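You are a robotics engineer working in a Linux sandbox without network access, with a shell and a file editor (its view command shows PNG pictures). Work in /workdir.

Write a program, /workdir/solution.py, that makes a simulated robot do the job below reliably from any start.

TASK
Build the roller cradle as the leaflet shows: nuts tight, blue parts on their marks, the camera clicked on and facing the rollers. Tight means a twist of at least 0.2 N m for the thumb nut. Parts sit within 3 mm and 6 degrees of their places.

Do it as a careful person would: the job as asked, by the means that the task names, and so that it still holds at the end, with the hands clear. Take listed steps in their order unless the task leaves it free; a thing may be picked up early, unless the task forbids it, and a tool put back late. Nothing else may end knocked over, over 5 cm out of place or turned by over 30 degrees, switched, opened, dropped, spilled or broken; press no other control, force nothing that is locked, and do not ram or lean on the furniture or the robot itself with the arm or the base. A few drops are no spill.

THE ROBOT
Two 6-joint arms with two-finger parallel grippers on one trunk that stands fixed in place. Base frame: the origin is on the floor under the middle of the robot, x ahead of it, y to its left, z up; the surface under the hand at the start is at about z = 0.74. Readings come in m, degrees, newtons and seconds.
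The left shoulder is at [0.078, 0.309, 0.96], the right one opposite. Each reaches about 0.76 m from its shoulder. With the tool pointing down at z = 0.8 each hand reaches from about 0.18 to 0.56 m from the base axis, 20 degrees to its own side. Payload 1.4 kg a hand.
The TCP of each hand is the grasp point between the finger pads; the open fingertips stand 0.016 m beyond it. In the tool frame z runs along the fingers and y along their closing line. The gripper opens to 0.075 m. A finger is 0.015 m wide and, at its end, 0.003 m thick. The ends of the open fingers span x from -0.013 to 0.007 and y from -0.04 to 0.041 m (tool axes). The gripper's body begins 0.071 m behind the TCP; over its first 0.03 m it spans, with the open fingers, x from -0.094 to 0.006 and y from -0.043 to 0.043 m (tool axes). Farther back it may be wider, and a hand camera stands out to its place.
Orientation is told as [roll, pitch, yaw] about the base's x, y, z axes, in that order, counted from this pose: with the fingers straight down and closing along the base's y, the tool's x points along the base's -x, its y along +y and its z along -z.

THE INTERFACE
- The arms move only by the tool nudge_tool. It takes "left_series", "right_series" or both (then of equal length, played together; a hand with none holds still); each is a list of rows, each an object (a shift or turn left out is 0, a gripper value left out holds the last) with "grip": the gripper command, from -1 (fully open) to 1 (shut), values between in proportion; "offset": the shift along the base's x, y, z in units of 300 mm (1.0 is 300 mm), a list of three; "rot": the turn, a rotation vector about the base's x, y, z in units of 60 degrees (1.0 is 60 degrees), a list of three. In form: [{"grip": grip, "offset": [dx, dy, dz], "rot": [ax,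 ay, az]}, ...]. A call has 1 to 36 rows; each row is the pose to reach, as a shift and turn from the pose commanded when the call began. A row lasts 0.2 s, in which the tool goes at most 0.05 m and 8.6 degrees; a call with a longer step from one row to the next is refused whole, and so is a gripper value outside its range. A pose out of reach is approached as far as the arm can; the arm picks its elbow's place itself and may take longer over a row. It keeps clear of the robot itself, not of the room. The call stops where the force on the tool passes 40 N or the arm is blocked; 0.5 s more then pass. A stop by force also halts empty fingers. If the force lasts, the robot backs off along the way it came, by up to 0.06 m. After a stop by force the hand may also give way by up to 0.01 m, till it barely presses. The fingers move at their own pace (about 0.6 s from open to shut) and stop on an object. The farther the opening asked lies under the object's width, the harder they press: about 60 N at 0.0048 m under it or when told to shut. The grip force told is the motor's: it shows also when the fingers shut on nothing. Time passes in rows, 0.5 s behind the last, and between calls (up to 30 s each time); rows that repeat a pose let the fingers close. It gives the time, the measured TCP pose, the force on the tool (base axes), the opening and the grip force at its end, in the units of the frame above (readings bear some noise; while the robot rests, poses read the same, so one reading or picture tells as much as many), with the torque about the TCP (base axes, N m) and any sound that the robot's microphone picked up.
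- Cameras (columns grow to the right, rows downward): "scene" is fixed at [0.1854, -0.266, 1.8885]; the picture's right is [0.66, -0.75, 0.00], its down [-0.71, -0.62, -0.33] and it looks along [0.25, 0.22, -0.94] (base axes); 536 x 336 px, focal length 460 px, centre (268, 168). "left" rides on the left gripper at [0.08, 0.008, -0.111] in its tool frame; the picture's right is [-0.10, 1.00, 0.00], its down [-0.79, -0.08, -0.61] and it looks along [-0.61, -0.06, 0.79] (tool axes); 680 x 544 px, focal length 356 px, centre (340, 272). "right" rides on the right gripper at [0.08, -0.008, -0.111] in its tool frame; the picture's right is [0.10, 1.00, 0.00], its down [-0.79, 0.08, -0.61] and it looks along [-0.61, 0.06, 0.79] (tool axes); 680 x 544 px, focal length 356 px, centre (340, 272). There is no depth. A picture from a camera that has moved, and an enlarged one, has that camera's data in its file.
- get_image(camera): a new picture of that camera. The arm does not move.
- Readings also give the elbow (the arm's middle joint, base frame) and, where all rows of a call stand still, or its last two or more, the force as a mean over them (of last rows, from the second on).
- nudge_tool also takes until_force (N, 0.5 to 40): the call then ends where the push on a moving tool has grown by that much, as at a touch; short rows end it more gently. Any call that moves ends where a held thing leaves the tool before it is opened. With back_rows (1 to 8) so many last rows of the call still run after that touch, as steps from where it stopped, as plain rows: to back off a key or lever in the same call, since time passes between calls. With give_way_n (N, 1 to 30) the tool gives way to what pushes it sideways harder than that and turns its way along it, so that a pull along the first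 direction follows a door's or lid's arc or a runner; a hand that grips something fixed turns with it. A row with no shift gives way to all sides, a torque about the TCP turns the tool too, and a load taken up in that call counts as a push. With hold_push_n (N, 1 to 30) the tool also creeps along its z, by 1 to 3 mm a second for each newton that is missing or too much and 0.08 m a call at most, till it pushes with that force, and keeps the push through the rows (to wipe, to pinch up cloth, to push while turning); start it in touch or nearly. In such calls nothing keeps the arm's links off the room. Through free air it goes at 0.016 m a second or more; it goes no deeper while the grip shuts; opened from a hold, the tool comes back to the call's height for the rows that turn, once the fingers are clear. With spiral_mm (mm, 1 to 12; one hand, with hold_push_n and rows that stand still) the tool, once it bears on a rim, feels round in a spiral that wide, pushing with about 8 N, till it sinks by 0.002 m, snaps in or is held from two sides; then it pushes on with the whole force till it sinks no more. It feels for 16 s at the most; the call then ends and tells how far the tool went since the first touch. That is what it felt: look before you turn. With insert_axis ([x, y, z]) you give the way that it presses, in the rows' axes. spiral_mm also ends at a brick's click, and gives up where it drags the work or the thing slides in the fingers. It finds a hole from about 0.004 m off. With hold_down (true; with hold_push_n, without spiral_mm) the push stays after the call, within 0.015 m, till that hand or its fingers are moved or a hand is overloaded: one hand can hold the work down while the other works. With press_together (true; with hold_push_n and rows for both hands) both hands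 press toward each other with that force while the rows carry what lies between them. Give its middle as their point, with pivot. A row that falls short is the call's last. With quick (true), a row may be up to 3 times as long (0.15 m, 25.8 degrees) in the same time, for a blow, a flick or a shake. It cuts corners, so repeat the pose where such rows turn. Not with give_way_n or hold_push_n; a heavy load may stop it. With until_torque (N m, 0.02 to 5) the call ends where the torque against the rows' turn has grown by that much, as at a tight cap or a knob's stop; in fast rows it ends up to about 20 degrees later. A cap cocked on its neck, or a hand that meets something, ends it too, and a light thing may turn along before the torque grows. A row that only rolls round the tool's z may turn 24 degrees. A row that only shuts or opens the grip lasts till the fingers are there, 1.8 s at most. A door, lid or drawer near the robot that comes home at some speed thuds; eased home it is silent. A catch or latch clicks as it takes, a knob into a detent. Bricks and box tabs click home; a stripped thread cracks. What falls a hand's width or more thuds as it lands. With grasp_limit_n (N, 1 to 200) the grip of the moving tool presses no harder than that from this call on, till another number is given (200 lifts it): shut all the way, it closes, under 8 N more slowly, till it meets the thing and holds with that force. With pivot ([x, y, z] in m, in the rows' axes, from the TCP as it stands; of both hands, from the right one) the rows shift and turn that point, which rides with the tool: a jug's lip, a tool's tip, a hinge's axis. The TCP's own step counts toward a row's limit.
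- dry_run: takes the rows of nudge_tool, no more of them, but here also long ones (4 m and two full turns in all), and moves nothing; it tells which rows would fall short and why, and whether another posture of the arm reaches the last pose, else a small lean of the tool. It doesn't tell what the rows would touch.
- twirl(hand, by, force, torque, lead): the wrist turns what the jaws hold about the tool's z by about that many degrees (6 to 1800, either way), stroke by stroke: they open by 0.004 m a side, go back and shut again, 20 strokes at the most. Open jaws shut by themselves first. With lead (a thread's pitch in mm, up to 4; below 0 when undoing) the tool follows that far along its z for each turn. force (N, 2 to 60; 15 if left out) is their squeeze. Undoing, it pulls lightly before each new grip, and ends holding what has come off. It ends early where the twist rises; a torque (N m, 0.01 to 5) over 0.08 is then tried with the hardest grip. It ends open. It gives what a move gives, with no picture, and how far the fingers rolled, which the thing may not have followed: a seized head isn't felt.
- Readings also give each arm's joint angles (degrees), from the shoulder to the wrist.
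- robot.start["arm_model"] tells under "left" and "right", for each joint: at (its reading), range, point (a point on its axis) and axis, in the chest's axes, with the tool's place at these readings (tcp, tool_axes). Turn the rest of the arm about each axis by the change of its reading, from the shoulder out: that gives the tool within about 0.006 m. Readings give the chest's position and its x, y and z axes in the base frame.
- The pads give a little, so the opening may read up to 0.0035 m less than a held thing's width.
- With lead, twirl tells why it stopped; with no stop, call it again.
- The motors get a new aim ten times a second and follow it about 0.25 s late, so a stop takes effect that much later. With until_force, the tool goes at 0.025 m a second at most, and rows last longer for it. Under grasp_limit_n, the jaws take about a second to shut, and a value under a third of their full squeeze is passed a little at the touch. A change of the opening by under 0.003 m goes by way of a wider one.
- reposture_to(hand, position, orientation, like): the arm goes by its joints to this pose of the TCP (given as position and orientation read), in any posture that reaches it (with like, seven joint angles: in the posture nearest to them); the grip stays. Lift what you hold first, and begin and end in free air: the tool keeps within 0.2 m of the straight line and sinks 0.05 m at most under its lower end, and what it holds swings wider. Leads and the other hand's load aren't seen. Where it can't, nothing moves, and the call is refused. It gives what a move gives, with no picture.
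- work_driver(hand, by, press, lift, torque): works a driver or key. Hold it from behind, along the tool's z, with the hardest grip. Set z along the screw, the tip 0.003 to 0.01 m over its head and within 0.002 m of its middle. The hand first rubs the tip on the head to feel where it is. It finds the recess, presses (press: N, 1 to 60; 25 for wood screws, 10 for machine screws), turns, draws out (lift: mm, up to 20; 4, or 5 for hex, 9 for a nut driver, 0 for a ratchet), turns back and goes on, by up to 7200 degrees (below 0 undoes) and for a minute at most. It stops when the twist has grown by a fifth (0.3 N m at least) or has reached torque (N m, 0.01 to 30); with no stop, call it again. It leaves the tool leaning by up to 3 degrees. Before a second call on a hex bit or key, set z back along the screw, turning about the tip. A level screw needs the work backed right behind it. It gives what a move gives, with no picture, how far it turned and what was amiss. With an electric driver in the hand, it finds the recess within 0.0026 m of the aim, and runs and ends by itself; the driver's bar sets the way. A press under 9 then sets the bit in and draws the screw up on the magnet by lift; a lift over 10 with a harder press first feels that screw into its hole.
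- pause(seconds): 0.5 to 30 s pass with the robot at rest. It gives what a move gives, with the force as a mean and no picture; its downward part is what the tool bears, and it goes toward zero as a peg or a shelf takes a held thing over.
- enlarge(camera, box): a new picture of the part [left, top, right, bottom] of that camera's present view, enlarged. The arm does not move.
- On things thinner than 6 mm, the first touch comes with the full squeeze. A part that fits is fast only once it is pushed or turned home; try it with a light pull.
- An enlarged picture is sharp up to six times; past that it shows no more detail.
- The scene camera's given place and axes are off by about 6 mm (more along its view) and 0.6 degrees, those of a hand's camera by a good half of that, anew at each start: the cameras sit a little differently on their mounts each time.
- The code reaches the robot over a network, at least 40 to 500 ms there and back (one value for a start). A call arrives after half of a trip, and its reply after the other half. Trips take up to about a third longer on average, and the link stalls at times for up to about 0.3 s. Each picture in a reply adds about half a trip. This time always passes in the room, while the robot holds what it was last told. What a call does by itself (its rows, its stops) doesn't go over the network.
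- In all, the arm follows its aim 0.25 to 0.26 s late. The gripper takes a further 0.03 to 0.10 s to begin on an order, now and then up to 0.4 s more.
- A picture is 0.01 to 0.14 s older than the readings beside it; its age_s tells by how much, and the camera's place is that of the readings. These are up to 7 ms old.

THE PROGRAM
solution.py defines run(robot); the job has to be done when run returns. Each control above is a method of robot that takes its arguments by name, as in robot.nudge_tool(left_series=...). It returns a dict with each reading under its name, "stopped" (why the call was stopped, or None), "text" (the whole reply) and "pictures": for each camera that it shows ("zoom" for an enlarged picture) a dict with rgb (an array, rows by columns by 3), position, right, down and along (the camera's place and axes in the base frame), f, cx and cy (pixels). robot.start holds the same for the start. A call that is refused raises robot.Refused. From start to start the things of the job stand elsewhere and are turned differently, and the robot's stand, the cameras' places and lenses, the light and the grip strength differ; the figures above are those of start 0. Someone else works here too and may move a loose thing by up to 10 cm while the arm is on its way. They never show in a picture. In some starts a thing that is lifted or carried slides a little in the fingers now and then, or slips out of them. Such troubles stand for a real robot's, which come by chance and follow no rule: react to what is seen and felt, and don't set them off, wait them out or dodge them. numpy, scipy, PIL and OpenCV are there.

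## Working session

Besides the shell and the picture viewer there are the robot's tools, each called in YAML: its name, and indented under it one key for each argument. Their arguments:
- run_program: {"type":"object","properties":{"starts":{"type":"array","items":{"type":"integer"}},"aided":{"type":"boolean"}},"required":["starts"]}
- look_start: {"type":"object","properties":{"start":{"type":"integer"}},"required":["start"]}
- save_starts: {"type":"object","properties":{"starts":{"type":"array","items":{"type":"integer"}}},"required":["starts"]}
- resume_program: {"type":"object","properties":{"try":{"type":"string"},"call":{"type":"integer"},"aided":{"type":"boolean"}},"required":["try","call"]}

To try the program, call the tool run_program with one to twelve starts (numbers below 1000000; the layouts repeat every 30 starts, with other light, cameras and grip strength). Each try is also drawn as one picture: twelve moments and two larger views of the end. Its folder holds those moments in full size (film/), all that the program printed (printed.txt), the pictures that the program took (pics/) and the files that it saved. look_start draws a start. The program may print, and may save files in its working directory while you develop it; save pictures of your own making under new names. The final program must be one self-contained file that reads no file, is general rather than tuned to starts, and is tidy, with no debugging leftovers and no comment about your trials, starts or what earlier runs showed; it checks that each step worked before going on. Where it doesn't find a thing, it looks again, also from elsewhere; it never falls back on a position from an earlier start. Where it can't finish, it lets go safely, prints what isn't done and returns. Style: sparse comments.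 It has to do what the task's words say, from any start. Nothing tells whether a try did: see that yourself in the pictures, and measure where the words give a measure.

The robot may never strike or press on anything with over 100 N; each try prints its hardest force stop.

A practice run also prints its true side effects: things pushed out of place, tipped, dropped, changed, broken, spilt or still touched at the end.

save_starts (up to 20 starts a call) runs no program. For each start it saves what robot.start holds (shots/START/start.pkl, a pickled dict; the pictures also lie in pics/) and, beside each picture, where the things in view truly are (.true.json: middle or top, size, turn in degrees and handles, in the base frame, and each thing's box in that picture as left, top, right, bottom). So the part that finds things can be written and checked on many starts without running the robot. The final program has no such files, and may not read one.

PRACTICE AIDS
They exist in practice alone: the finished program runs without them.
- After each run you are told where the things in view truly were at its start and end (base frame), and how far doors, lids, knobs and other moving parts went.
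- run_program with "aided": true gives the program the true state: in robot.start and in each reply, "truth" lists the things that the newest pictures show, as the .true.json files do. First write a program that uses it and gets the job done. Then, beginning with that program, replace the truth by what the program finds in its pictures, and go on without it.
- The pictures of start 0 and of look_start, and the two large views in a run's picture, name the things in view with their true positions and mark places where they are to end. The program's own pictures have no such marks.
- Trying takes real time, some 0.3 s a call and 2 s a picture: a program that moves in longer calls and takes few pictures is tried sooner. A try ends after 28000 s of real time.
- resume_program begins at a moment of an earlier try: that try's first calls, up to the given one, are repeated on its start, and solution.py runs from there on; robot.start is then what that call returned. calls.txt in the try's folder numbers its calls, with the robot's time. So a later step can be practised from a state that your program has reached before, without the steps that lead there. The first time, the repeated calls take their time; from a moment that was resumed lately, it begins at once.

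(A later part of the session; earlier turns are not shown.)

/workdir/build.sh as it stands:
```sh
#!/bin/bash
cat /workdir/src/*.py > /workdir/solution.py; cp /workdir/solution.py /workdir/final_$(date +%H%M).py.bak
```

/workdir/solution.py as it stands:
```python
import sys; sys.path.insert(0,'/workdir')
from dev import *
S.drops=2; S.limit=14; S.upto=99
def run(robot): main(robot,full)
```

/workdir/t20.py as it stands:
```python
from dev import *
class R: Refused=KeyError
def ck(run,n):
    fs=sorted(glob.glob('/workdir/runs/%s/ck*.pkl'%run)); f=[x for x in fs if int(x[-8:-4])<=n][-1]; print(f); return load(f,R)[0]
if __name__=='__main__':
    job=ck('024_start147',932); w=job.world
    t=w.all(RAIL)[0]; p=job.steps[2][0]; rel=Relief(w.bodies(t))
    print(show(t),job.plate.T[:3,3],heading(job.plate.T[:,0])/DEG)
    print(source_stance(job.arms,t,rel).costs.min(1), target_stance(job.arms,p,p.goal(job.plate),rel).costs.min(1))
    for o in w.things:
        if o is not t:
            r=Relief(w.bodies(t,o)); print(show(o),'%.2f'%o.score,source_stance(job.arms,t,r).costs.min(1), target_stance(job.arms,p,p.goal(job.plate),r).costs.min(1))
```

```bash
cd /workdir; cat src/h_find.py; cat dev.py t38.py
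```

```text
# ---------------------------------------------------------------- finding things

CELL = 2.5 * MM
GRID = np.stack(np.meshgrid(np.arange(0.1, 1.0, CELL), np.arange(-0.8, 0.8, CELL), TABLE_Z, indexing='ij'), -1)[:, :, 0]
FLAT = np.array([1, 1, 0])
REACH = np.min([np.linalg.norm((GRID - base) * FLAT, axis=-1) for base in ARM_BASE.values()], axis=0)


def cell_of(points):
    index = np.clip(np.round((np.asarray(points)[..., :2] - GRID[0, 0, :2]) / CELL), 0, np.array(GRID.shape[:2]) - 1).astype(int)
    return index[..., 0], index[..., 1]


def loose_freedom(shape, T, doubt, level=True):
    turn = min(doubt * MM / shape.radius / DEG, 12)
    upright = (0.7, 0.4) if level else (min(doubt, 5), min(turn, 6))
    return freedom(apply(T, shape.centre), np.array([doubt, doubt, upright[0]]), np.array([upright[1], upright[1], turn]))


def colour_match(view, shape, T, blockers, strict=False):
    """How well the picture has the thing's materials, and how much of the thing is in sight."""
    points, colours = shape.skin_in_sight(T, view.T[:3, 3])
    points = apply(T, points)
    seen = view.shows(points)
    for other, place in blockers:
        seen[seen] = ~other.hides(place, view.T[:3, 3], points[seen])
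    if seen.sum() < 5:
        return 0.0, 0.0
    found = likeness(sample(view.colours[..., :3], view.project(points[seen])), sample(view.colours[..., 3:], view.project(points[seen])))
    match = found[np.arange(seen.sum()), colours[seen]]
    main = colours[seen] == shape.solids[0].colour
    return float(min(match.mean(), match[main].mean() if strict and main.mean() > 0.25 else 1)), float(seen.mean())


def bare_at(view, thing):
    points = apply(thing.T, thing.shape.skin[0])
    return (sample(view.colours[..., WOOD], view.project(points)) * view.shows(points)).mean() > 0.8


def likeness(*layers):
    """Bare metal mirrors the table and the plate; blue looks black in the shade."""
    colours = np.concatenate(layers, -1)
    colours[..., BLUE] += 0.35 * colours[..., BLACK]
    colours[..., METAL] = np.maximum(colours[..., METAL], 0.75 * (1 - colours[..., BLUE] - colours[..., RED]) - 0.3 * colours[..., BLACK])
    return colours


class World:
    """What is known of the table and the things on it."""

    def __init__(self):
        self.things, self.refuted = [], []
        self.bare = np.zeros(GRID.shape[:2], np.uint8)
        self.table = np.ones(GRID.shape[:2], np.uint8)
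        self.unchecked = np.ones(GRID.shape[:2], np.float32)

    def all(self, kind):
        return [t for t in self.things if t.kind is kind]

    def lacking(self, kinds):
        return [k for k in kinds if len(self.all(k)) < k.count]

    def bodies(self, *but):
        return [t.body for t in self.things if t not in but]

    def refute(self, thing):
        self.things.remove(thing)
        self.refuted.append(thing)

    def floor(self, point):
        under = np.array([point[0], point[1], TABLE_Z + 6 * MM])
        raised = any(t.shape.solids[0].distance(apply(inv(t.T), under)) < 0 for t in self.all(PLATE) + self.all(BOARD))
        return PLATE_TOP if raised else TABLE_Z

    def settled(self, thing):
        """The thing's pose, put flat on its floor if it lies loose and level."""
        kind, centre = thing.kind, thing.centre
        if thing.built or not thing.level or kind is PLATE:
            return thing.T
        floor = self.floor(centre) if kind.pinches else TABLE_Z
        if kind is ROLLER and any(RACK.shape.outer.distance(apply(inv(t.T), centre)) < 0.004 for t in self.all(RACK)):
            floor += SLOTS[0][2, 3] - ROLLER.rests[0][2, 3]
        twins = thing.T @ kind.twins
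        rest = max(kind.rests, key=lambda r: (twins[:, 2, :3] @ r[2, :3]).max())
        twin = twins[np.argmax(twins[:, 2, :3] @ rest[2, :3])]
        return kind.nearest_twin(standing(*centre[:2], floor, heading((twin @ inv(rest))[:, 0])) @ rest, thing.T)

    def bears(self, shape, T):
        """Whether the shape's middle lies amid the places where it touches something."""
        points = apply(T, np.vstack([shape.corners, shape.skin[0]]))
        gaps = np.min([points[:, 2] - TABLE_Z] + [s.distance(apply(inv(P), points)) for s, P in self.bodies()], axis=0)
        touching = points[gaps < 6 * MM] - apply(T, shape.centre)
        return (touching @ circle((0, 0, 0), 2, 1).T).max(0, initial=-1).min() > -6 * MM and points[:, 2].min() > TABLE_Z - 6 * MM

    def has_room(self, shape, T):
        skin, centre = apply(T, shape.skin[0]), apply(T, shape.centre)
        return self.table[cell_of(centre)] and not any(
            (t.shape.distance(apply(inv(t.T), skin)) < -2 * MM).mean() > 0.1 or t.shape is shape and norm(t.centre - centre) < 0.012
            for t in self.things)

    def note_table(self, view):
        wood = (sample(view.colours[..., WOOD], view.project(GRID)) > 0.5) & view.shows(GRID)
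        self.bare |= cv2.morphologyEx(wood.astype(np.uint8), cv2.MORPH_OPEN, np.ones((3, 3)))
        labels = cv2.connectedComponents(cv2.morphologyEx(self.bare, cv2.MORPH_OPEN, np.ones((15, 15))))[1]
        middle = (np.abs(GRID[..., :2] - (0.55, 0)) < (0.2, 0.45)).all(-1)
        wide = np.isin(labels, labels[middle & (labels > 0)])
        if wide.any():
            self.table = cv2.fillConvexPoly(np.zeros_like(self.bare), cv2.convexHull(cv2.findNonZero(wide.astype(np.uint8))), 1)


def paint(image, view, shape, T, margin, value):
    for solid in shape.solids:
        corners = apply(T, solid.corners + margin * np.sign(solid.corners - solid.centre))
        if ((corners - view.T[:3, 3]) @ view.T[:3, 2]).min() > 0.005:
            cv2.fillConvexPoly(image, cv2.convexHull(view.project(corners).astype(np.int32)), value)


class Finder:
    """Searches one picture for things that the world still lacks; other pictures, each with the robot in it, bear witness."""
    SIZE, SLIDE = 120, 22
    GOOD, FAIR = 0.72, 0.55

    def __init__(self, world, view, robot, witnesses=()):
        self.world, self.view, self.robot, self.witnesses = world, view, robot, witnesses
        self.unexplained = np.ones(view.rgb.shape[:2], np.float32)
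        world.note_table(view)
        for plate in world.all(PLATE):
            paint(self.unexplained, view, *plate.body, 2 * MM, 0.5)
        for body in robot + world.bodies(*world.all(BOARD), *world.all(PLATE)):
            self.explain(*body)

    def explain(self, shape, T):
        paint(self.unexplained, self.view, shape, T, 2 * MM, 0)

    def fresh(self, colour):
        """The pixels of this material that nothing known accounts for; the plate accounts for black alone."""
        return self.view.colours[..., colour] * (self.unexplained > (0.7 if colour == BLACK else 0.2))

    def blobs(self, colour, size, height):
        """How much each place of the table stands out as an unexplained patch of this material."""
        grid = GRID + EZ * height
        patch = sample(self.fresh(colour), self.view.project(grid)) * self.view.shows(grid)
        inner, outer = (cv2.blur(patch, (int(k * size / CELL) | 1,) * 2) for k in (1, 5))
        behind = cell_of(self.view.at_height(self.view.project(grid), TABLE_Z))
        return cv2.blur(inner - outer, (5, 5)) * self.world.table * (self.world.table[behind] if colour == METAL else 1)

    def guesses(self, kind, rests, seed, yaws=None):
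        """The likeliest poses near the seed, by sliding each look of the thing over the picture."""
        reach = max(kind.shape.radius, 0.035) * 2.1
        view = self.view.cut(seed, reach, self.SIZE)
        maps = np.concatenate([1 / (1 + (edge_maps(view.tones) / 1.5) ** 2), likeness(view.colours).transpose(2, 0, 1)])
        maps = np.pad(maps, [(0, 0)] + [(self.SLIDE, self.SLIDE)] * 2)
        windows = np.lib.stride_tricks.sliding_window_view(maps, (2 * self.SLIDE + 1,) * 2, (1, 2))
        pixel, floor, found = view.project(seed), self.world.floor(seed), []

        def vote(layers, uv):
            u, v = np.clip(np.round(uv), 0, self.SIZE - 1).astype(int).T
            return windows[layers, v, u].mean(0)

        for rest in rests:
            height = floor + apply(rest, kind.shape.centre)[2]
            place = view.at_height(pixel, height)
            for yaw in np.arange(0, 360 / kind.repeats(rest) - 1, 10 if reach < 0.15 else 6) * DEG if yaws is None else yaws:
                T = standing(*place[:2], floor, yaw) @ rest
                points, tangents, skin, colours = kind.look((view.T[:3, 3] - place) @ T[:3, :3])
                uv = view.project(apply(T, points))
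                along = view.project(apply(T, points + tangents * MM)) - uv
                layers = np.round(np.arctan2(along[:, 0], -along[:, 1]) / math.pi * 8).astype(int) % 8
                score = vote(layers, uv) * vote(8 + colours, view.project(apply(T, skin)))
                v, u = np.unravel_index(score.argmax(), score.shape)
                middle = view.at_height(pixel + (u - self.SLIDE, v - self.SLIDE), height)
                found.append((float(score[v, u]), shifted(T, middle - place), rest, yaw))
        return sorted(found, key=lambda f: -f[0])

    def judge(self, kind, T, level):
        world, shape, eye = self.world, kind.shape, self.view.T[:3, 3]
        middle, low = apply(T, shape.centre), apply(T, shape.corners)[:, 2].min() - 0.004 * (not level)
        if kind.pinches:
            T = shifted(T, self.view.at_height(self.view.project(middle), middle[2] - low + world.floor(middle)) - middle)
        others = [t.body for t in world.things if t.kind not in (PLATE, BOARD)]
        views = [(self.view, self.robot)] + [
            (view, robot) for view, robot in self.witnesses if shape.radius < 0.07 and norm(view.T[:3, 3] - eye) > 0.05
            and norm(view.T[:3, 3] - middle) < 0.42 and colour_match(view, shape, T, robot + others)[1] > 0.55]
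        B = loose_freedom(shape, T, 0.05 * shape.radius / MM)
        if not level:
            B = np.hstack([B, freedom(apply(T, shape.centre), 0, 10), slide(unit(middle - eye) * 6)])
        scores = {}
        for view, robot in views * min(len(views), 2):
            fit = Fit(view, [(shape, T)], [(B, [0])], robot + others)
            rough = view not in scores and (scores or shape.radius > 0.07 or not level)
            T = (fit.search(4, 300) if rough else fit).refine((5, 3, 2, 2)).poses()[0]
            T = self.slid(T) if kind is RAIL else T
            match, share = colour_match(view, shape, T, robot + others, True)
            scores[view] = fit.support[0] * ramp(match, 0.3, 0.72) * (share > 0.5)
            depth = slide(unit(middle - view.T[:3, 3]) * 4 * (not level))
            B = np.hstack([B @ np.linalg.cholesky(fit.cov), loose_freedom(shape, T, 1.2, level), depth])
        if (not world.has_room(shape, T) or kind.pinches and REACH[cell_of(apply(T, shape.centre))] > 0.85
                or not level and (len(views) < 2 or not world.bears(shape, T))):
            return Thing(kind, T, 0)
        thing = Thing(kind, T, np.mean(list(scores.values())) - min(1.5 * self.leftover(kind, T), 0.2))
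        thing.level = level or (np.abs(difference(world.settled(thing), T)) < 5 * UNITS).all()
        if len(views) > 1:
            thing.doubt = 3.0
        else:
            thing.score -= 0.15 * sum(t.kind is kind and norm(t.centre - thing.centre) < 0.012 for t in world.refuted)
        return thing

    def slid(self, T):
        """The rail's pose, moved along its length to where most of it is."""
        steps = np.arange(-350, 351)
        line = apply(T, RAIL.shape.centre + np.outer(steps, EX) * MM) + EZ * 10 * MM
        metal = sample(self.fresh(METAL), self.view.project(line))
        sums = np.convolve(np.where(self.view.shows(line), metal, 0.5), np.ones(311), 'same')
        return T @ pose(EX * steps[sums.argmax()] * MM)

    def leftover(self, kind, T):
        """The share of the thing's surroundings that has its colour and belongs to nothing else."""
        ring = np.zeros(self.unexplained.shape, np.uint8)
        paint(ring, self.view, kind.shape, T, 7 * MM, 1)
        paint(ring, self.view, kind.shape, T, 2 * MM, 0)
        return float(self.fresh(kind.colour)[ring > 0].sum() / (ring.sum() + 1))

    def best_near(self, kinds, seed, posture):
        """posture: 0 upright, 1 toppled, 2 leaning on something."""
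        found = [(f, k) for k in kinds for f in self.guesses(k, (k.rests[:1], k.rests[1:], k.props)[posture], seed)]
        found.sort(key=lambda f: -f[0][0])
        tried, things = [], []
        for (score, T, rest, yaw), kind in found:
            if len(tried) == 4 + 2 * posture or score < max(0.25, 0.75 * found[0][0][0]):
                break
            if not any(rest is r and abs(wrap(yaw - y)) < 25 * DEG for r, y in tried):
                tried.append((rest, yaw))
                T = self.guesses(kind, [rest], apply(T, kind.shape.centre), yaw + np.arange(-3, 4) * 3 * DEG)[0][1]
                things.append(self.judge(kind, T, posture < 2))
        return things

    def take(self, kinds, seed, least):
        things = []
        for posture in range(3 if self.witnesses else 2):
            if max((t.score for t in things), default=0) < 0.75:
                for thing in self.best_near(kinds, seed, posture):
                    thing.score -= (posture > 0) * (0.05 if thing.kind is NUT or self.witnesses else 0.15)
                    things.append(thing)
        best = max(things, key=lambda t: t.score, default=None)
        if best and best.score > least:
            self.world.things.append(best)
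            if best.kind is not BOARD:
                self.explain(*best.body)
            return best

    def find(self, kinds, size, height=0.025, least=FAIR, patience=5):
        spent = np.ones(GRID.shape[:2], np.float32)
        while patience and self.world.lacking(kinds):
            blobs = self.blobs(kinds[0].colour, size, height) * spent
            i, j = np.unravel_index(blobs.argmax(), blobs.shape)
            if blobs[i, j] < 0.15:
                break
            if not self.take(self.world.lacking(kinds), GRID[i, j] + EZ * height, least):
                cv2.circle(spent, (int(j), int(i)), int(max(size, 0.025) / CELL), 0, -1)
                patience -= 1

    def find_leaflet(self):
        """By the line on which it stands, since its top is often out of the picture."""
        view, world, found = self.view, self.world, []
        paper = (1 - 2 * view.colours[..., WOOD] - 0.4 * view.colours[..., BLACK]) * self.unexplained
        paper = sample(paper, view.project(GRID)) * view.shows(GRID) * world.table
        for yaw in np.arange(-80, 81, 2) * DEG:
            x, y = np.tensordot(rot(EZ * -yaw)[:2, :2], np.mgrid[-100:101, -100:101] * CELL / MM, 1)
            sheet, before = ((np.abs(x - middle) < 15) & (np.abs(y) < 212) for middle in (15, -15))
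            score = cv2.filter2D(paper, -1, (sheet / sheet.sum() - before / before.sum()) / 2)
            found.append((score.max(), standing(*GRID[np.unravel_index(score.argmax(), score.shape)], yaw)))
        score, T = max(found, key=lambda f: f[0])
        if score > 0.65:
            world.things.append(Thing(LEAFLET, T, score=score))
            self.explain(LEAFLET.shape, T)

    def find_furniture(self):
        self.find([PLATE], 0.11, 0.012)
        if self.world.lacking([LEAFLET]):
            self.find_leaflet()
        self.find([BOARD], 0.08, 0.012, 0.4, 2)

    def find_parts(self, least=FAIR):
        world = self.world
        if world.lacking([RACK]):
            self.find([FULL_RACK], 0.05, least=0.45, patience=3)
            for full in world.all(FULL_RACK):
                world.things.remove(full)
                world.things += [Thing(RACK, full.T)] + [Thing(ROLLER, full.T @ slot) for slot in SLOTS]
        else:
            self.find([ROLLER], 0.015, 0.015, least)
        self.find([SADDLE, STOP, POST], 0.025, 0.04, least, 8)
        self.find([RAIL], 0.02, 0.02, least, 8)
        self.find([CAMERA, NUT], 0.022, 0.03, least, 6)
        self.find([BRACKET], 0.025, 0.02, least, 8)

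    def find_on_plate(self, least):
        """Black parts don't stand out there, so it is searched all over."""
        world = self.world
        for plate in world.all(PLATE):
            for x, y in itertools.product(range(-140, 141, 40), (-40, 0, 40)):
                seed = apply(plate.T, np.array([x, y, 26]) * MM)
                if world.lacking([NUT, CAMERA]) and self.view.shows(seed):
                    self.take(world.lacking([NUT, CAMERA]), seed, least)
# dev harness: logging, overlays, checkpoints
import sys, os, io, time, pickle, traceback, functools, resource
os.environ['OPENBLAS_NUM_THREADS']='1'
import lib
from lib import *
cv2.setNumThreads(1)
S=type('S',(),{})(); S.n=0; S.t=0; S.pic=0; S.depth=0; S.job=None; S.f=None; S.truth=None; S.ck=0
def log(*a):
    if S.f is None: S.f=open('log.txt','a',buffering=1)
    print('%4d %6.1f %s'%(S.n,S.t,' '*S.depth)+' '.join(str(x) for x in a),file=S.f)
def f1(v,n=1): return '['+' '.join('%.*f'%(n,x) for x in np.ravel(v))+']'
class Rob:
    def __init__(s,r): s.r=r; s.start=r.start; s.Refused=r.Refused
    def __getattr__(s,name):
        f=getattr(s.r,name)
        def g(**k):
            S.n+=1
            try: r=f(**k)
            except s.Refused as e: log('REFUSED',name,e); raise
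            S.t=r.get('t',S.t) or S.t; S.last=r
            if r.get('truth'): S.truth=r['truth']
            if name in('get_image','enlarge'): S.pic+=1
            else:
                h=k.get('hand') or ('left' if 'left_series' in k else 'right')
                x=[l for l in r['text'].replace('\n','. ').split('. ') if any(w in l.lower() for w in('sound','heard','click','thud','crack','reach'))]
                log('.',name[:5],h[0],len(k.get(h+'_series',())),f1(np.array(r[h+'_position'])*1e3),'F',f1(r[h+'_force'],0),'Tz %.2f'%r[h+'_ft_torque'][2],'gap %.1f %.0fN'%(r[h+'_finger_gap']*1e3,r[h+'_gripper_force']),'STOP '+r['stopped'] if r['stopped'] else '',*x)
            return r
        return g
def show(x):
    if isinstance(x,Thing): return '<%s %s>'%(x.kind.name,f1(x.centre*1e3,0))
    if isinstance(x,Place): return '<at %s %s>'%(x.kind.name,f1(x.local[:2,3]*1e3,0))
    if isinstance(x,Arm): return x.side
    if isinstance(x,Carry): return '<carry %s %.1f w%.0f o%.0f lean %.0f to %s>'%(x.arm.side,x.cost,x.width*1e3,x.opening*1e3,lean_of(x.start@x.grasp)/DEG,f1(x.end[:3,3]*1e3,0))
    if isinstance(x,(float,np.floating)): return '%.4g'%x
    if isinstance(x,(bool,np.bool_,int,str)): return str(x)
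    if isinstance(x,(tuple,list)) and x and isinstance(x[0],(Thing,Carry,Place)): return show(x[0])
    return ''
def trace(o,*names):
    for n in names:
        if not hasattr(o,n): continue
        def mk(f,n):
            def g(*a,**k):
                log('>',n,*[s for s in map(show,a) if s]); S.depth+=1; c=time.process_time()
                try: r=f(*a,**k)
                except Trouble as e:
                    if not hasattr(e,'told'): e.told=1; log('TROUBLE',e); S.troubles+=['%d %s'%(S.n,str(e)[:40])]*(str(e)!='injected')
                    if len(S.troubles)>S.limit: raise Enough()
                    raise
                finally: S.depth-=1
                c=time.process_time()-c
                if show(r) or c>3: log('<',n,show(r),'cpu %.0f'%c if c>3 else '')
                return r
            return g
        setattr(o,n,mk(getattr(o,n),n))
KINDS=PARTS+[PLATE,LEAFLET,BOARD,RACK,FULL_RACK]
def nm(s): return next((k.name.split()[-1] for k in KINDS if k.shape is s),'?')
_bf=lib.best_fit
def bf(view,bodies,freedoms,blockers,*a,**k):
    fit=_bf(view,bodies,freedoms,blockers,*a,**k); n=nm(bodies[0][0])
    os.makedirs('o',exist_ok=True); cv2.imwrite('o/%04d_%s.jpg'%(S.n,n),draw(fit)[...,::-1],[cv2.IMWRITE_JPEG_QUALITY,90])
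    c=pose(bodies[0][0].centre) if n!='plate' else inv(bodies[0][1])@view.T@pose(EZ*.15)
    log('fit',n,'sup %.2f seen %d'%(fit.support[0],fit.seen[0]),'d',f1(difference(fit.poses()[0]@c,bodies[0][1]@c)/UNITS),'x2 %.0f'%(fit.x@fit.x))
    return fit
lib.best_fit=bf
_st=Arm.settle
def st(self,T,allowed=(0.8,0.8,1,1,1,1),point=PAD,*a,**k):
    n=S.n; m0=self.miss(T,point,np.ones(6))[0]; r=_st(self,T,allowed,point,*a,**k); log('settle',S.n-n,f1(m0),'->',f1(self.miss(T,point,np.ones(6))[0]),'' if r else 'FAIL'); return r
Arm.settle=st
_sd=Arm.send
def sd(self,aims,opening=None,**o):
    q0,a0,t0=self.q,self.aim,S.t; r=_sd(self,aims,opening,**o)
    with open('sends.pkl','ab') as f: pickle.dump((S.n,self.side,t0,S.t,q0,a0,np.array(aims),self.q,self.held and self.held.kind.name,self.resting(self.q)-self.q,r,[x.name for x in traceback.extract_stack()[-9:-1]]),f)
    return r
S.drops=0; S.rng=np.random.default_rng()
def inject(self,aims,opening=None,**o):
    names=[x.name for x in traceback.extract_stack()[-9:-1]]
    if S.drops and self.held and self.holding and 'travel' in names and 'recover' not in names and S.rng.random()<0.11:
        S.drops-=1; k=int(S.rng.integers(2,len(aims))); name=self.held.kind.name
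        r=sd(self,aims[:k],opening,**o)
        if r: return r
        log('INJECT',name,f1(self.carried[:3,3]*1e3,0)); S.troubles.append('%d DROP %s'%(S.n,name))
        sd(self,[self.aim],self.gap+0.012); sd(self,[self.aim],0); self.anchor()
        return 'injected'
    return sd(self,aims,opening,**o)
Arm.send=inject
_pic=Arm.picture
def pic(self,*a,**k):
    v=_pic(self,*a,**k); os.makedirs('s',exist_ok=True)
    with open('s/%04d.pkl'%S.n,'wb') as f:
        w=S.job.world; b,t=w.bare,w.table; w.bare,w.table=np.packbits(b),np.packbits(t)
        Pk(f).dump((S.job,self.side,v.T,v.f,v.c,cv2.imencode('.jpg',v.rgb,[cv2.IMWRITE_JPEG_QUALITY,97,cv2.IMWRITE_JPEG_SAMPLING_FACTOR,0x111111])[1])); w.bare,w.table=b,t
    return v
Arm.picture=pic
class Pk(pickle.Pickler):
    def persistent_id(s,o):
        if isinstance(o,Rob): return 'r'
        if o is getattr(S.job,'recent',0): return 'e'
        if isinstance(o,Kind): return 'k%d'%KINDS.index(o)
        if isinstance(o,Shape): return 's%d'%[k.shape for k in KINDS].index(o)
def load(path,robot=None):
    class U(pickle.Unpickler):
        def persistent_load(s,p): return [] if p=='e' else robot if p=='r' else KINDS[int(p[1:])] if p[0]=='k' else KINDS[int(p[1:])].shape
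    return U(open(path,'rb')).load()
def snap(run,n):
    job,side,T,f,c,jpg=load(glob.glob('/workdir/runs/%s/s/%04d.pkl'%(run,n))[0]); v=View.__new__(View); v.T,v.f,v.c,v.rgb=T,f,c,cv2.imdecode(jpg,1)
    w=job.world; w.bare,w.table=[np.unpackbits(x).reshape(GRID.shape[:2]) for x in (w.bare,w.table)]
    return job,job.arms[side=='right'],v
def checkpoint(extra=None):
    with open('ck%04d.pkl'%S.n,'wb') as f: Pk(f).dump((S.job,extra))
    log('CHECKPOINT',S.n)
trace(Job,'survey','calibrate','choose','pick','bring','align','press','let_go','seat','build','travel','set_down','recover','screw','stroke','tighten','search','inspect','click','clear','fetch','insert','insert_rail','overview','scan_at','obstacle','true_up','advance','accept','withdraw','slide_to','hunt','lay_rail')
trace(Arm,'twist')
trace(lib,'plan_carry')
class Enough(BaseException): pass
S.limit=6; S.troubles=[]
_nm=Job.next_move
def nmv(job):
    if not any(p.tried for p in job.places): log('world',*['%s%.0f/%.0f'%(show(t),t.score*100,t.doubt) for t in job.world.things],'lack',[k.name for k in job.world.lacking(KINDS[:-1])])
    checkpoint()
    if sum(bool(p.thing) for p in job.places)>=S.upto: raise Enough()
    return _nm(job)
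Job.next_move=nmv; S.upto=99
_fill=Place.fill
def fill(p,t):
    _fill(p,t); P=S.job.plate; log('BUILT',show(p),f1(difference(inv(P.T)@t.T,inv(P.T)@p.kind.nearest_twin(p.mark(P),t.T))/UNITS))
Place.fill=fill
lib.print=lambda *a: (log('PRINT',*a), 'again' in a[0] or print(*a))
def full(job,x=None):
    job.assemble(); job.withdraw()
def main(robot,fn,ck=None):
    r=Rob(robot); t0=time.time()
    try:
        if ck: S.job,extra=load(glob.glob('/workdir/runs/'+ck)[0],r); S.n=int(ck[-8:-4])
        else:
            if 'left' not in r.start['pictures']: r.start['pictures']={s:robot.get_image(camera=s)['pictures'][s] for s in ('left','right')}
            S.job,extra=Job(r),None
            for a in S.job.arms: a.first_view.rgb=np.zeros(a.first_view.rgb.shape[:2]+(0,),np.uint8)
        fn(S.job,extra)
    except (Exception,Enough): log(traceback.format_exc()); print(traceback.format_exc()[-100:].strip())
    print(S.troubles,end=' ')
    print('calls',S.n,'pics',S.pic,'t %.0f real %.0f cpu %.0f'%(S.t,time.time()-t0,time.process_time()),'MB',resource.getrusage(0).ru_maxrss//1024)
from t20 import *
import lib
lib.print=lambda *a:0
S.f=open('/dev/null','w')
rng=np.random.default_rng(1)
cks=sorted(glob.glob('/workdir/runs/028_start172/ck*.pkl'))
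done=set()
for c in cks:
    job=load(c)[0]; w=job.world
    un=next(filter(None, ([p for p in step if not p.thing] for step in job.steps)), [])
    if not un or un[0].kind in done: continue
    place=un[0]; kind=place.kind; done.add(kind)
    if len(sys.argv)>1 and kind.name not in sys.argv[1:]: continue
    th=[t for t in w.all(kind) if not t.built][0]
    spots=free_spots(w,Relief(w.bodies(th)))
    for ri,rest in enumerate(kind.rests):
        out=[]
        for k in range(4):
            th.T=standing(*spots[k],rng.uniform(0,6.28))@rest; chain=''
            for n in range(6):
                goal=place.goal(job.plate); c=plan_carry(w,job.arms,th,place,goal)
                if c is None: chain+='X'; break
                if c.end is goal: chain+='G(%.0f)'%c.cost; break
                th.T=c.end; th.T=w.settled(th)
                chain+='%d(%.0f)'%(np.argmax([((th.T@kind.twins)[:,2,:3]@r[2,:3]).max() for r in kind.rests]),c.cost)
            out.append(chain)
        print(kind.name,ri,f1(rest[2,:3],2),out,flush=True)
```

```bash
cd /workdir; ./build.sh; python3 -c "
import importlib.util,time
t=time.time()
s=importlib.util.spec_from_file_location('s','/workdir/solution.py'); m=importlib.util.module_from_spec(s); s.loader.exec_module(m); print('ok',time.time()-t)"; wc solution.py; df -h /workdir | tail -1; du -sh runs
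```

```text
ok 0.8864953517913818
  2426  15227 121628 solution.py
/dev/vda        252G   25G   57G  31% /
22G	runs
```

run_program:
  starts: [200,201]

```text
start 200: the program ran to its end; ended at 2573 s after 1333 calls; force stops 0; side effects: none; picture: runs/031_start200/film.png
truly, at the start (base frame, m): cradle bracket middle [0.592, 0.219, 0.76], turned -9.0 degrees; cradle bracket middle [0.384, 0.023, 0.76], turned 109.0 degrees; cradle bracket middle [0.454, -0.279, 0.76], turned -179.0 degrees; cradle bracket middle [0.684, 0.042, 0.76], turned 41.0 degrees; cradle rail middle [0.45, -0.027, 0.75], turned 94.0 degrees; roller saddle middle [0.773, 0.201, 0.767], turned 11.0 degrees; roller middle [0.495, -0.381, 0.77], turned -88.0 degrees; roller middle [0.545, -0.379, 0.77], turned -88.0 degrees; roller saddle middle [0.488, 0.372, 0.767], turned -179.0 degrees; roller middle [0.595, -0.377, 0.77], turned -88.0 degrees; roller middle [0.645, -0.375, 0.77], turned -88.0 degrees; end stop middle [0.363, 0.278, 0.79], turned 167.0 degrees; camera post middle [0.543, -0.462, 0.788], turned 51.0 degrees; thumb nut middle [0.484, 0.195, 0.766], turned 174.0 degrees; thumb nut middle [0.478, 0.272, 0.766], turned -98.0 degrees; thumb nut middle [0.408, 0.391, 0.766], turned -136.0 degrees
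truly, at the end (base frame, m): cradle bracket middle [0.581, 0.095, 0.772], turned -90.0 degrees; cradle bracket middle [0.519, 0.095, 0.772], turned 90.0 degrees; cradle bracket middle [0.581, -0.095, 0.772], turned -90.0 degrees; cradle bracket middle [0.52, -0.095, 0.772], turned 91.0 degrees; cradle rail middle [0.55, 0.0, 0.762], turned 90.0 degrees; roller saddle middle [0.55, -0.043, 0.78], turned -90.0 degrees; roller middle [0.527, -0.043, 0.802], turned -90.0 degrees; roller middle [0.573, 0.043, 0.802], turned -90.0 degrees; roller saddle middle [0.55, 0.042, 0.78], turned 90.0 degrees; roller middle [0.527, 0.043, 0.802], turned -90.0 degrees; roller middle [0.573, -0.043, 0.802], turned -89.0 degrees; end stop middle [0.55, 0.139, 0.803], turned -90.0 degrees; camera post middle [0.55, -0.139, 0.801], turned 89.0 degrees; thumb nut middle [0.586, 0.108, 0.783], turned -86.0 degrees; thumb nut middle [0.514, 0.108, 0.783], turned -111.0 degrees; thumb nut middle [0.514, -0.108, 0.783], turned 131.0 degrees
Trying again: the saddle needs another grasp.
The cradle is built.

start 201: the program ran to its end; ended at 2169 s after 1366 calls; force stops 0; side effects: none; picture: runs/031_start201/film.png
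truly, at the start (base frame, m): cradle bracket middle [0.403, 0.425, 0.76], turned 126.0 degrees; cradle bracket middle [0.631, 0.323, 0.76], turned 156.0 degrees; cradle bracket middle [0.631, 0.026, 0.76], turned -34.0 degrees; cradle bracket middle [0.757, -0.295, 0.76], turned -16.0 degrees; cradle rail middle [0.325, 0.119, 0.75], turned -95.0 degrees; roller saddle middle [0.409, 0.539, 0.767], turned -64.0 degrees; roller middle [0.451, -0.353, 0.77], turned -79.0 degrees; roller middle [0.5, -0.343, 0.77], turned -79.0 degrees; roller saddle middle [0.702, 0.46, 0.767], turned 66.0 degrees; roller middle [0.549, -0.334, 0.77], turned -79.0 degrees; roller middle [0.598, -0.324, 0.77], turned -79.0 degrees; end stop middle [0.559, 0.288, 0.79], turned 31.0 degrees; camera post middle [0.45, -0.171, 0.788], turned 82.0 degrees; thumb nut middle [0.549, 0.161, 0.778], turned 176.0 degrees; thumb nut middle [0.638, 0.248, 0.766], turned 48.0 degrees; thumb nut middle [0.313, 0.381, 0.766], turned 124.0 degrees
truly, at the end (base frame, m): cradle bracket middle [0.531, 0.145, 0.772], turned -90.0 degrees; cradle bracket middle [0.469, 0.145, 0.772], turned 89.0 degrees; cradle bracket middle [0.531, -0.045, 0.772], turned -90.0 degrees; cradle bracket middle [0.47, -0.045, 0.772], turned 91.0 degrees; cradle rail middle [0.5, 0.051, 0.762], turned -90.0 degrees; roller saddle middle [0.5, 0.091, 0.78], turned -90.0 degrees; roller middle [0.523, 0.009, 0.802], turned -90.0 degrees; roller middle [0.477, 0.009, 0.802], turned -90.0 degrees; roller saddle middle [0.5, 0.009, 0.78], turned 90.0 degrees; roller middle [0.524, 0.091, 0.802], turned -90.0 degrees; roller middle [0.477, 0.092, 0.802], turned -90.0 degrees; end stop middle [0.5, 0.188, 0.803], turned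 -90.0 degrees; camera post middle [0.5, -0.089, 0.801], turned 91.0 degrees; thumb nut middle [0.536, -0.058, 0.783], turned -114.0 degrees; thumb nut middle [0.464, -0.058, 0.783], turned 43.0 degrees; thumb nut middle [0.536, 0.158, 0.783], turned 151.0 degrees
Trying again: the bracket is not where it was.
The cradle is built.
```

View /workdir/runs/031_start200/film.png

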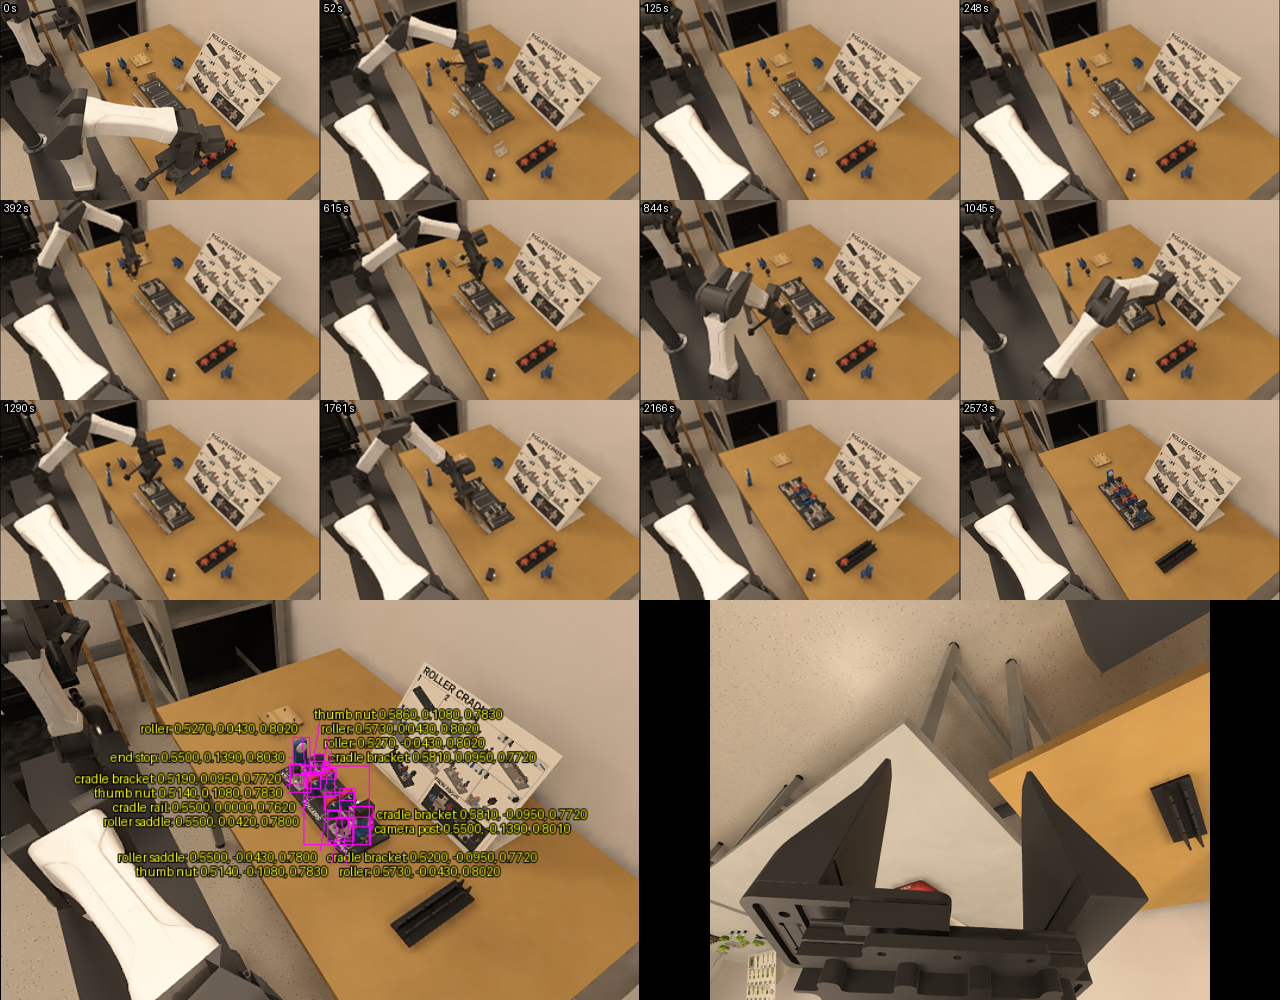

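```bash
cd /workdir; ls runs/031_start200 runs/031_start200/film; cat t20.py lib.py
```

```text
runs/031_start200:
calls.txt
film
film.png
pics
printed.txt
solution.py

runs/031_start200/film:
00_0s.png
01_52s.png
02_125s.png
03_248s.png
04_392s.png
05_615s.png
06_844s.png
07_1045s.png
08_1290s.png
09_1761s.png
10_2166s.png
11_2573s.png
from dev import *
class R: Refused=KeyError
def ck(run,n):
    fs=sorted(glob.glob('/workdir/runs/%s/ck*.pkl'%run)); f=[x for x in fs if int(x[-8:-4])<=n][-1]; print(f); return load(f,R)[0]
if __name__=='__main__':
    job=ck('024_start147',932); w=job.world
    t=w.all(RAIL)[0]; p=job.steps[2][0]; rel=Relief(w.bodies(t))
    print(show(t),job.plate.T[:3,3],heading(job.plate.T[:,0])/DEG)
    print(source_stance(job.arms,t,rel).costs.min(1), target_stance(job.arms,p,p.goal(job.plate),rel).costs.min(1))
    for o in w.things:
        if o is not t:
            r=Relief(w.bodies(t,o)); print(show(o),'%.2f'%o.score,source_stance(job.arms,t,r).costs.min(1), target_stance(job.arms,p,p.goal(job.plate),r).costs.min(1))
import glob, pickle, json, os, sys, time
for _f in sorted(glob.glob('/workdir/src/*.py')):
    exec(compile(open(_f).read(), _f, 'exec'), globals())
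np.set_printoptions(precision=4, suppress=True, linewidth=200)
def loadpic(png):
    d=json.load(open(png[:-4]+'.json')); d['rgb']=cv2.imread(png)[...,::-1].copy(); return d
def save(n,rgb): cv2.imwrite('/workdir/v/'+n+'.png', np.clip(rgb,0,255).astype(np.uint8)[...,::-1] if rgb.ndim==3 else np.clip(rgb,0,255).astype(np.uint8))
def ortho(v,T,xr,yr,s):
    """rectified picture of the xy plane of T; mm ranges; s px/mm"""
    xs=(xr[0]+(np.arange(int((xr[1]-xr[0])*s))+.5)/s)*MM; ys=(yr[1]-(np.arange(int((yr[1]-yr[0])*s))+.5)/s)*MM
    X,Y=np.meshgrid(xs,ys); uv=v.project(apply(T,np.stack([X,Y,0*X],-1))).astype(np.float32)
    return cv2.remap(v.rgb,uv[...,0],uv[...,1],cv2.INTER_CUBIC)
def grid(im,xr,yr,s,step=10):
    im=im.copy()
    for x in range(int(math.ceil(xr[0]/step))*step,int(xr[1])+1,step):
        for y in range(int(math.ceil(yr[0]/step))*step,int(yr[1])+1,step):
            cv2.drawMarker(im,(int((x-xr[0])*s),int((yr[1]-y)*s)),(0,255,0),0,5,1)
        cv2.putText(im,str(x),(int((x-xr[0])*s)-10,10),0,.35,(0,255,255))
    for y in range(int(math.ceil(yr[0]/step))*step,int(yr[1])+1,step):
        cv2.putText(im,str(y),(0,int((yr[1]-y)*s)+3),0,.35,(0,255,255))
    return im
def draw(fit,sc=1,gain=1.3,crop=None):
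    im=cv2.resize((fit.view.rgb*float(gain)).clip(0,255).astype(np.uint8),None,fx=sc,fy=sc,interpolation=cv2.INTER_CUBIC)
    if not hasattr(fit,'body'): fit.choose_edges()
    if len(fit.body):
        uv,_,_=fit.linearise(); tr=fit.last[3] if hasattr(fit,'last') and len(fit.last[3])==len(uv) else np.ones(len(uv))
        for p,t in zip(uv,tr):
            x,y=((p+.5)*sc).astype(int)
            if 0<=y<im.shape[0] and 0<=x<im.shape[1]: im[y:y+1+(sc>1.5),x:x+1+(sc>1.5)]=(0,255,0) if t>.5 else (255,0,255)
        if crop is not None and (fit.body==crop).any():
            u=uv[fit.body==crop]*sc; a=np.maximum(u.min(0)-25,0).astype(int); b=(u.max(0)+25).astype(int); im=im[a[1]:b[1],a[0]:b[0]]
    return im
def tile(ims,cols,size=None):
    if size: ims=[cv2.resize(i,None,fx=min(size[0]/i.shape[1],size[1]/i.shape[0]),fy=min(size[0]/i.shape[1],size[1]/i.shape[0]),interpolation=cv2.INTER_AREA) for i in ims]
    h=max(i.shape[0] for i in ims); w=max(i.shape[1] for i in ims)
    M=np.zeros(((len(ims)+cols-1)//cols*h,cols*w,3),np.uint8)
    for k,i in enumerate(ims): M[k//cols*h:k//cols*h+i.shape[0],k%cols*w:k%cols*w+i.shape[1]]=i
    return M
def mosaic(i):
    v=View.__new__(View); v.__dict__=pickle.load(open(glob.glob(f'/workdir/runs/*_start{i}/mosaic.pkl')[0],'rb')); return v
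def overlay(v,things,sc=1,text=True):
    im=cv2.resize(v.rgb,None,fx=sc,fy=sc,interpolation=cv2.INTER_AREA).copy()
    for t in things:
        i,_=t.shape.facing(t.T,v.T[:3,3]); p=apply(t.T,t.shape.points[i]+unit(t.shape.n1[i]+t.shape.n2[i])*1e-4); p=p[~t.shape.hides(t.T,v.T[:3,3],p)&v.shows(p,2)]
        u=((v.project(p)+.5)*sc).astype(int); im[u[:,1],u[:,0]]=(0,255,0)
        if text and len(u): cv2.putText(im,'%s %.2f'%(t.kind.name[:9],t.score),tuple(u.max(0).tolist()),0,.4,(0,255,255))
    return im
NAMES={'cradle bracket':BRACKET,'cradle rail':RAIL,'roller saddle':SADDLE,'roller':ROLLER,'end stop':STOP,'camera post':POST,'thumb nut':NUT,'camera':CAMERA}
def compare(w,i):
    from tr import truth
    out=[]
    for t in truth(i%30):
        k=NAMES[t['name']]; c=[x for x in w.all(k) if norm(x.centre-t['centre'])<.03]
        if not c: out.append('MISS %s %s'%(k.name,t['centre'])); continue
        x=min(c,key=lambda x:norm(x.centre-t['centre'])); R=standing(0,0,0,t['yaw']*DEG+(k is CAMERA)*math.pi); a=norm(difference(k.nearest_twin(x.T,R),R)[3:])/DEG
        if a>12 and t['tilt']<20: out.append('YAW %s %d'%(k.name,a))
    return out
MOUNT={'left':pose([0.0805,0.0079,-0.1107],rot([-0.4967,-0.5463,1.6015])),'right':pose([0.0805,-0.0079,-0.1107],rot([-0.5339,-0.483,1.4154]))}
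class Replay:
    """feeds saved scene pictures to Eyes.scene_view"""
    def __init__(s,run,k=0):
        fs=sorted(glob.glob('/workdir/runs/%s/pics/*.png'%run),key=lambda f:int(os.path.basename(f).split('_')[0])); i=[j for j,f in enumerate(fs) if 'scene' in f and '000_' not in f][k]; s.fs=iter(fs[i:])
    def get_image(s,camera): return {'pictures':{'scene':loadpic(next(s.fs))}}
    def enlarge(s,camera,box): return {'pictures':{'zoom':loadpic(next(s.fs))}}
def scene(run,k=0):
    e=Eyes.__new__(Eyes); e.robot=Replay(run,k); return e.scene_view()
```

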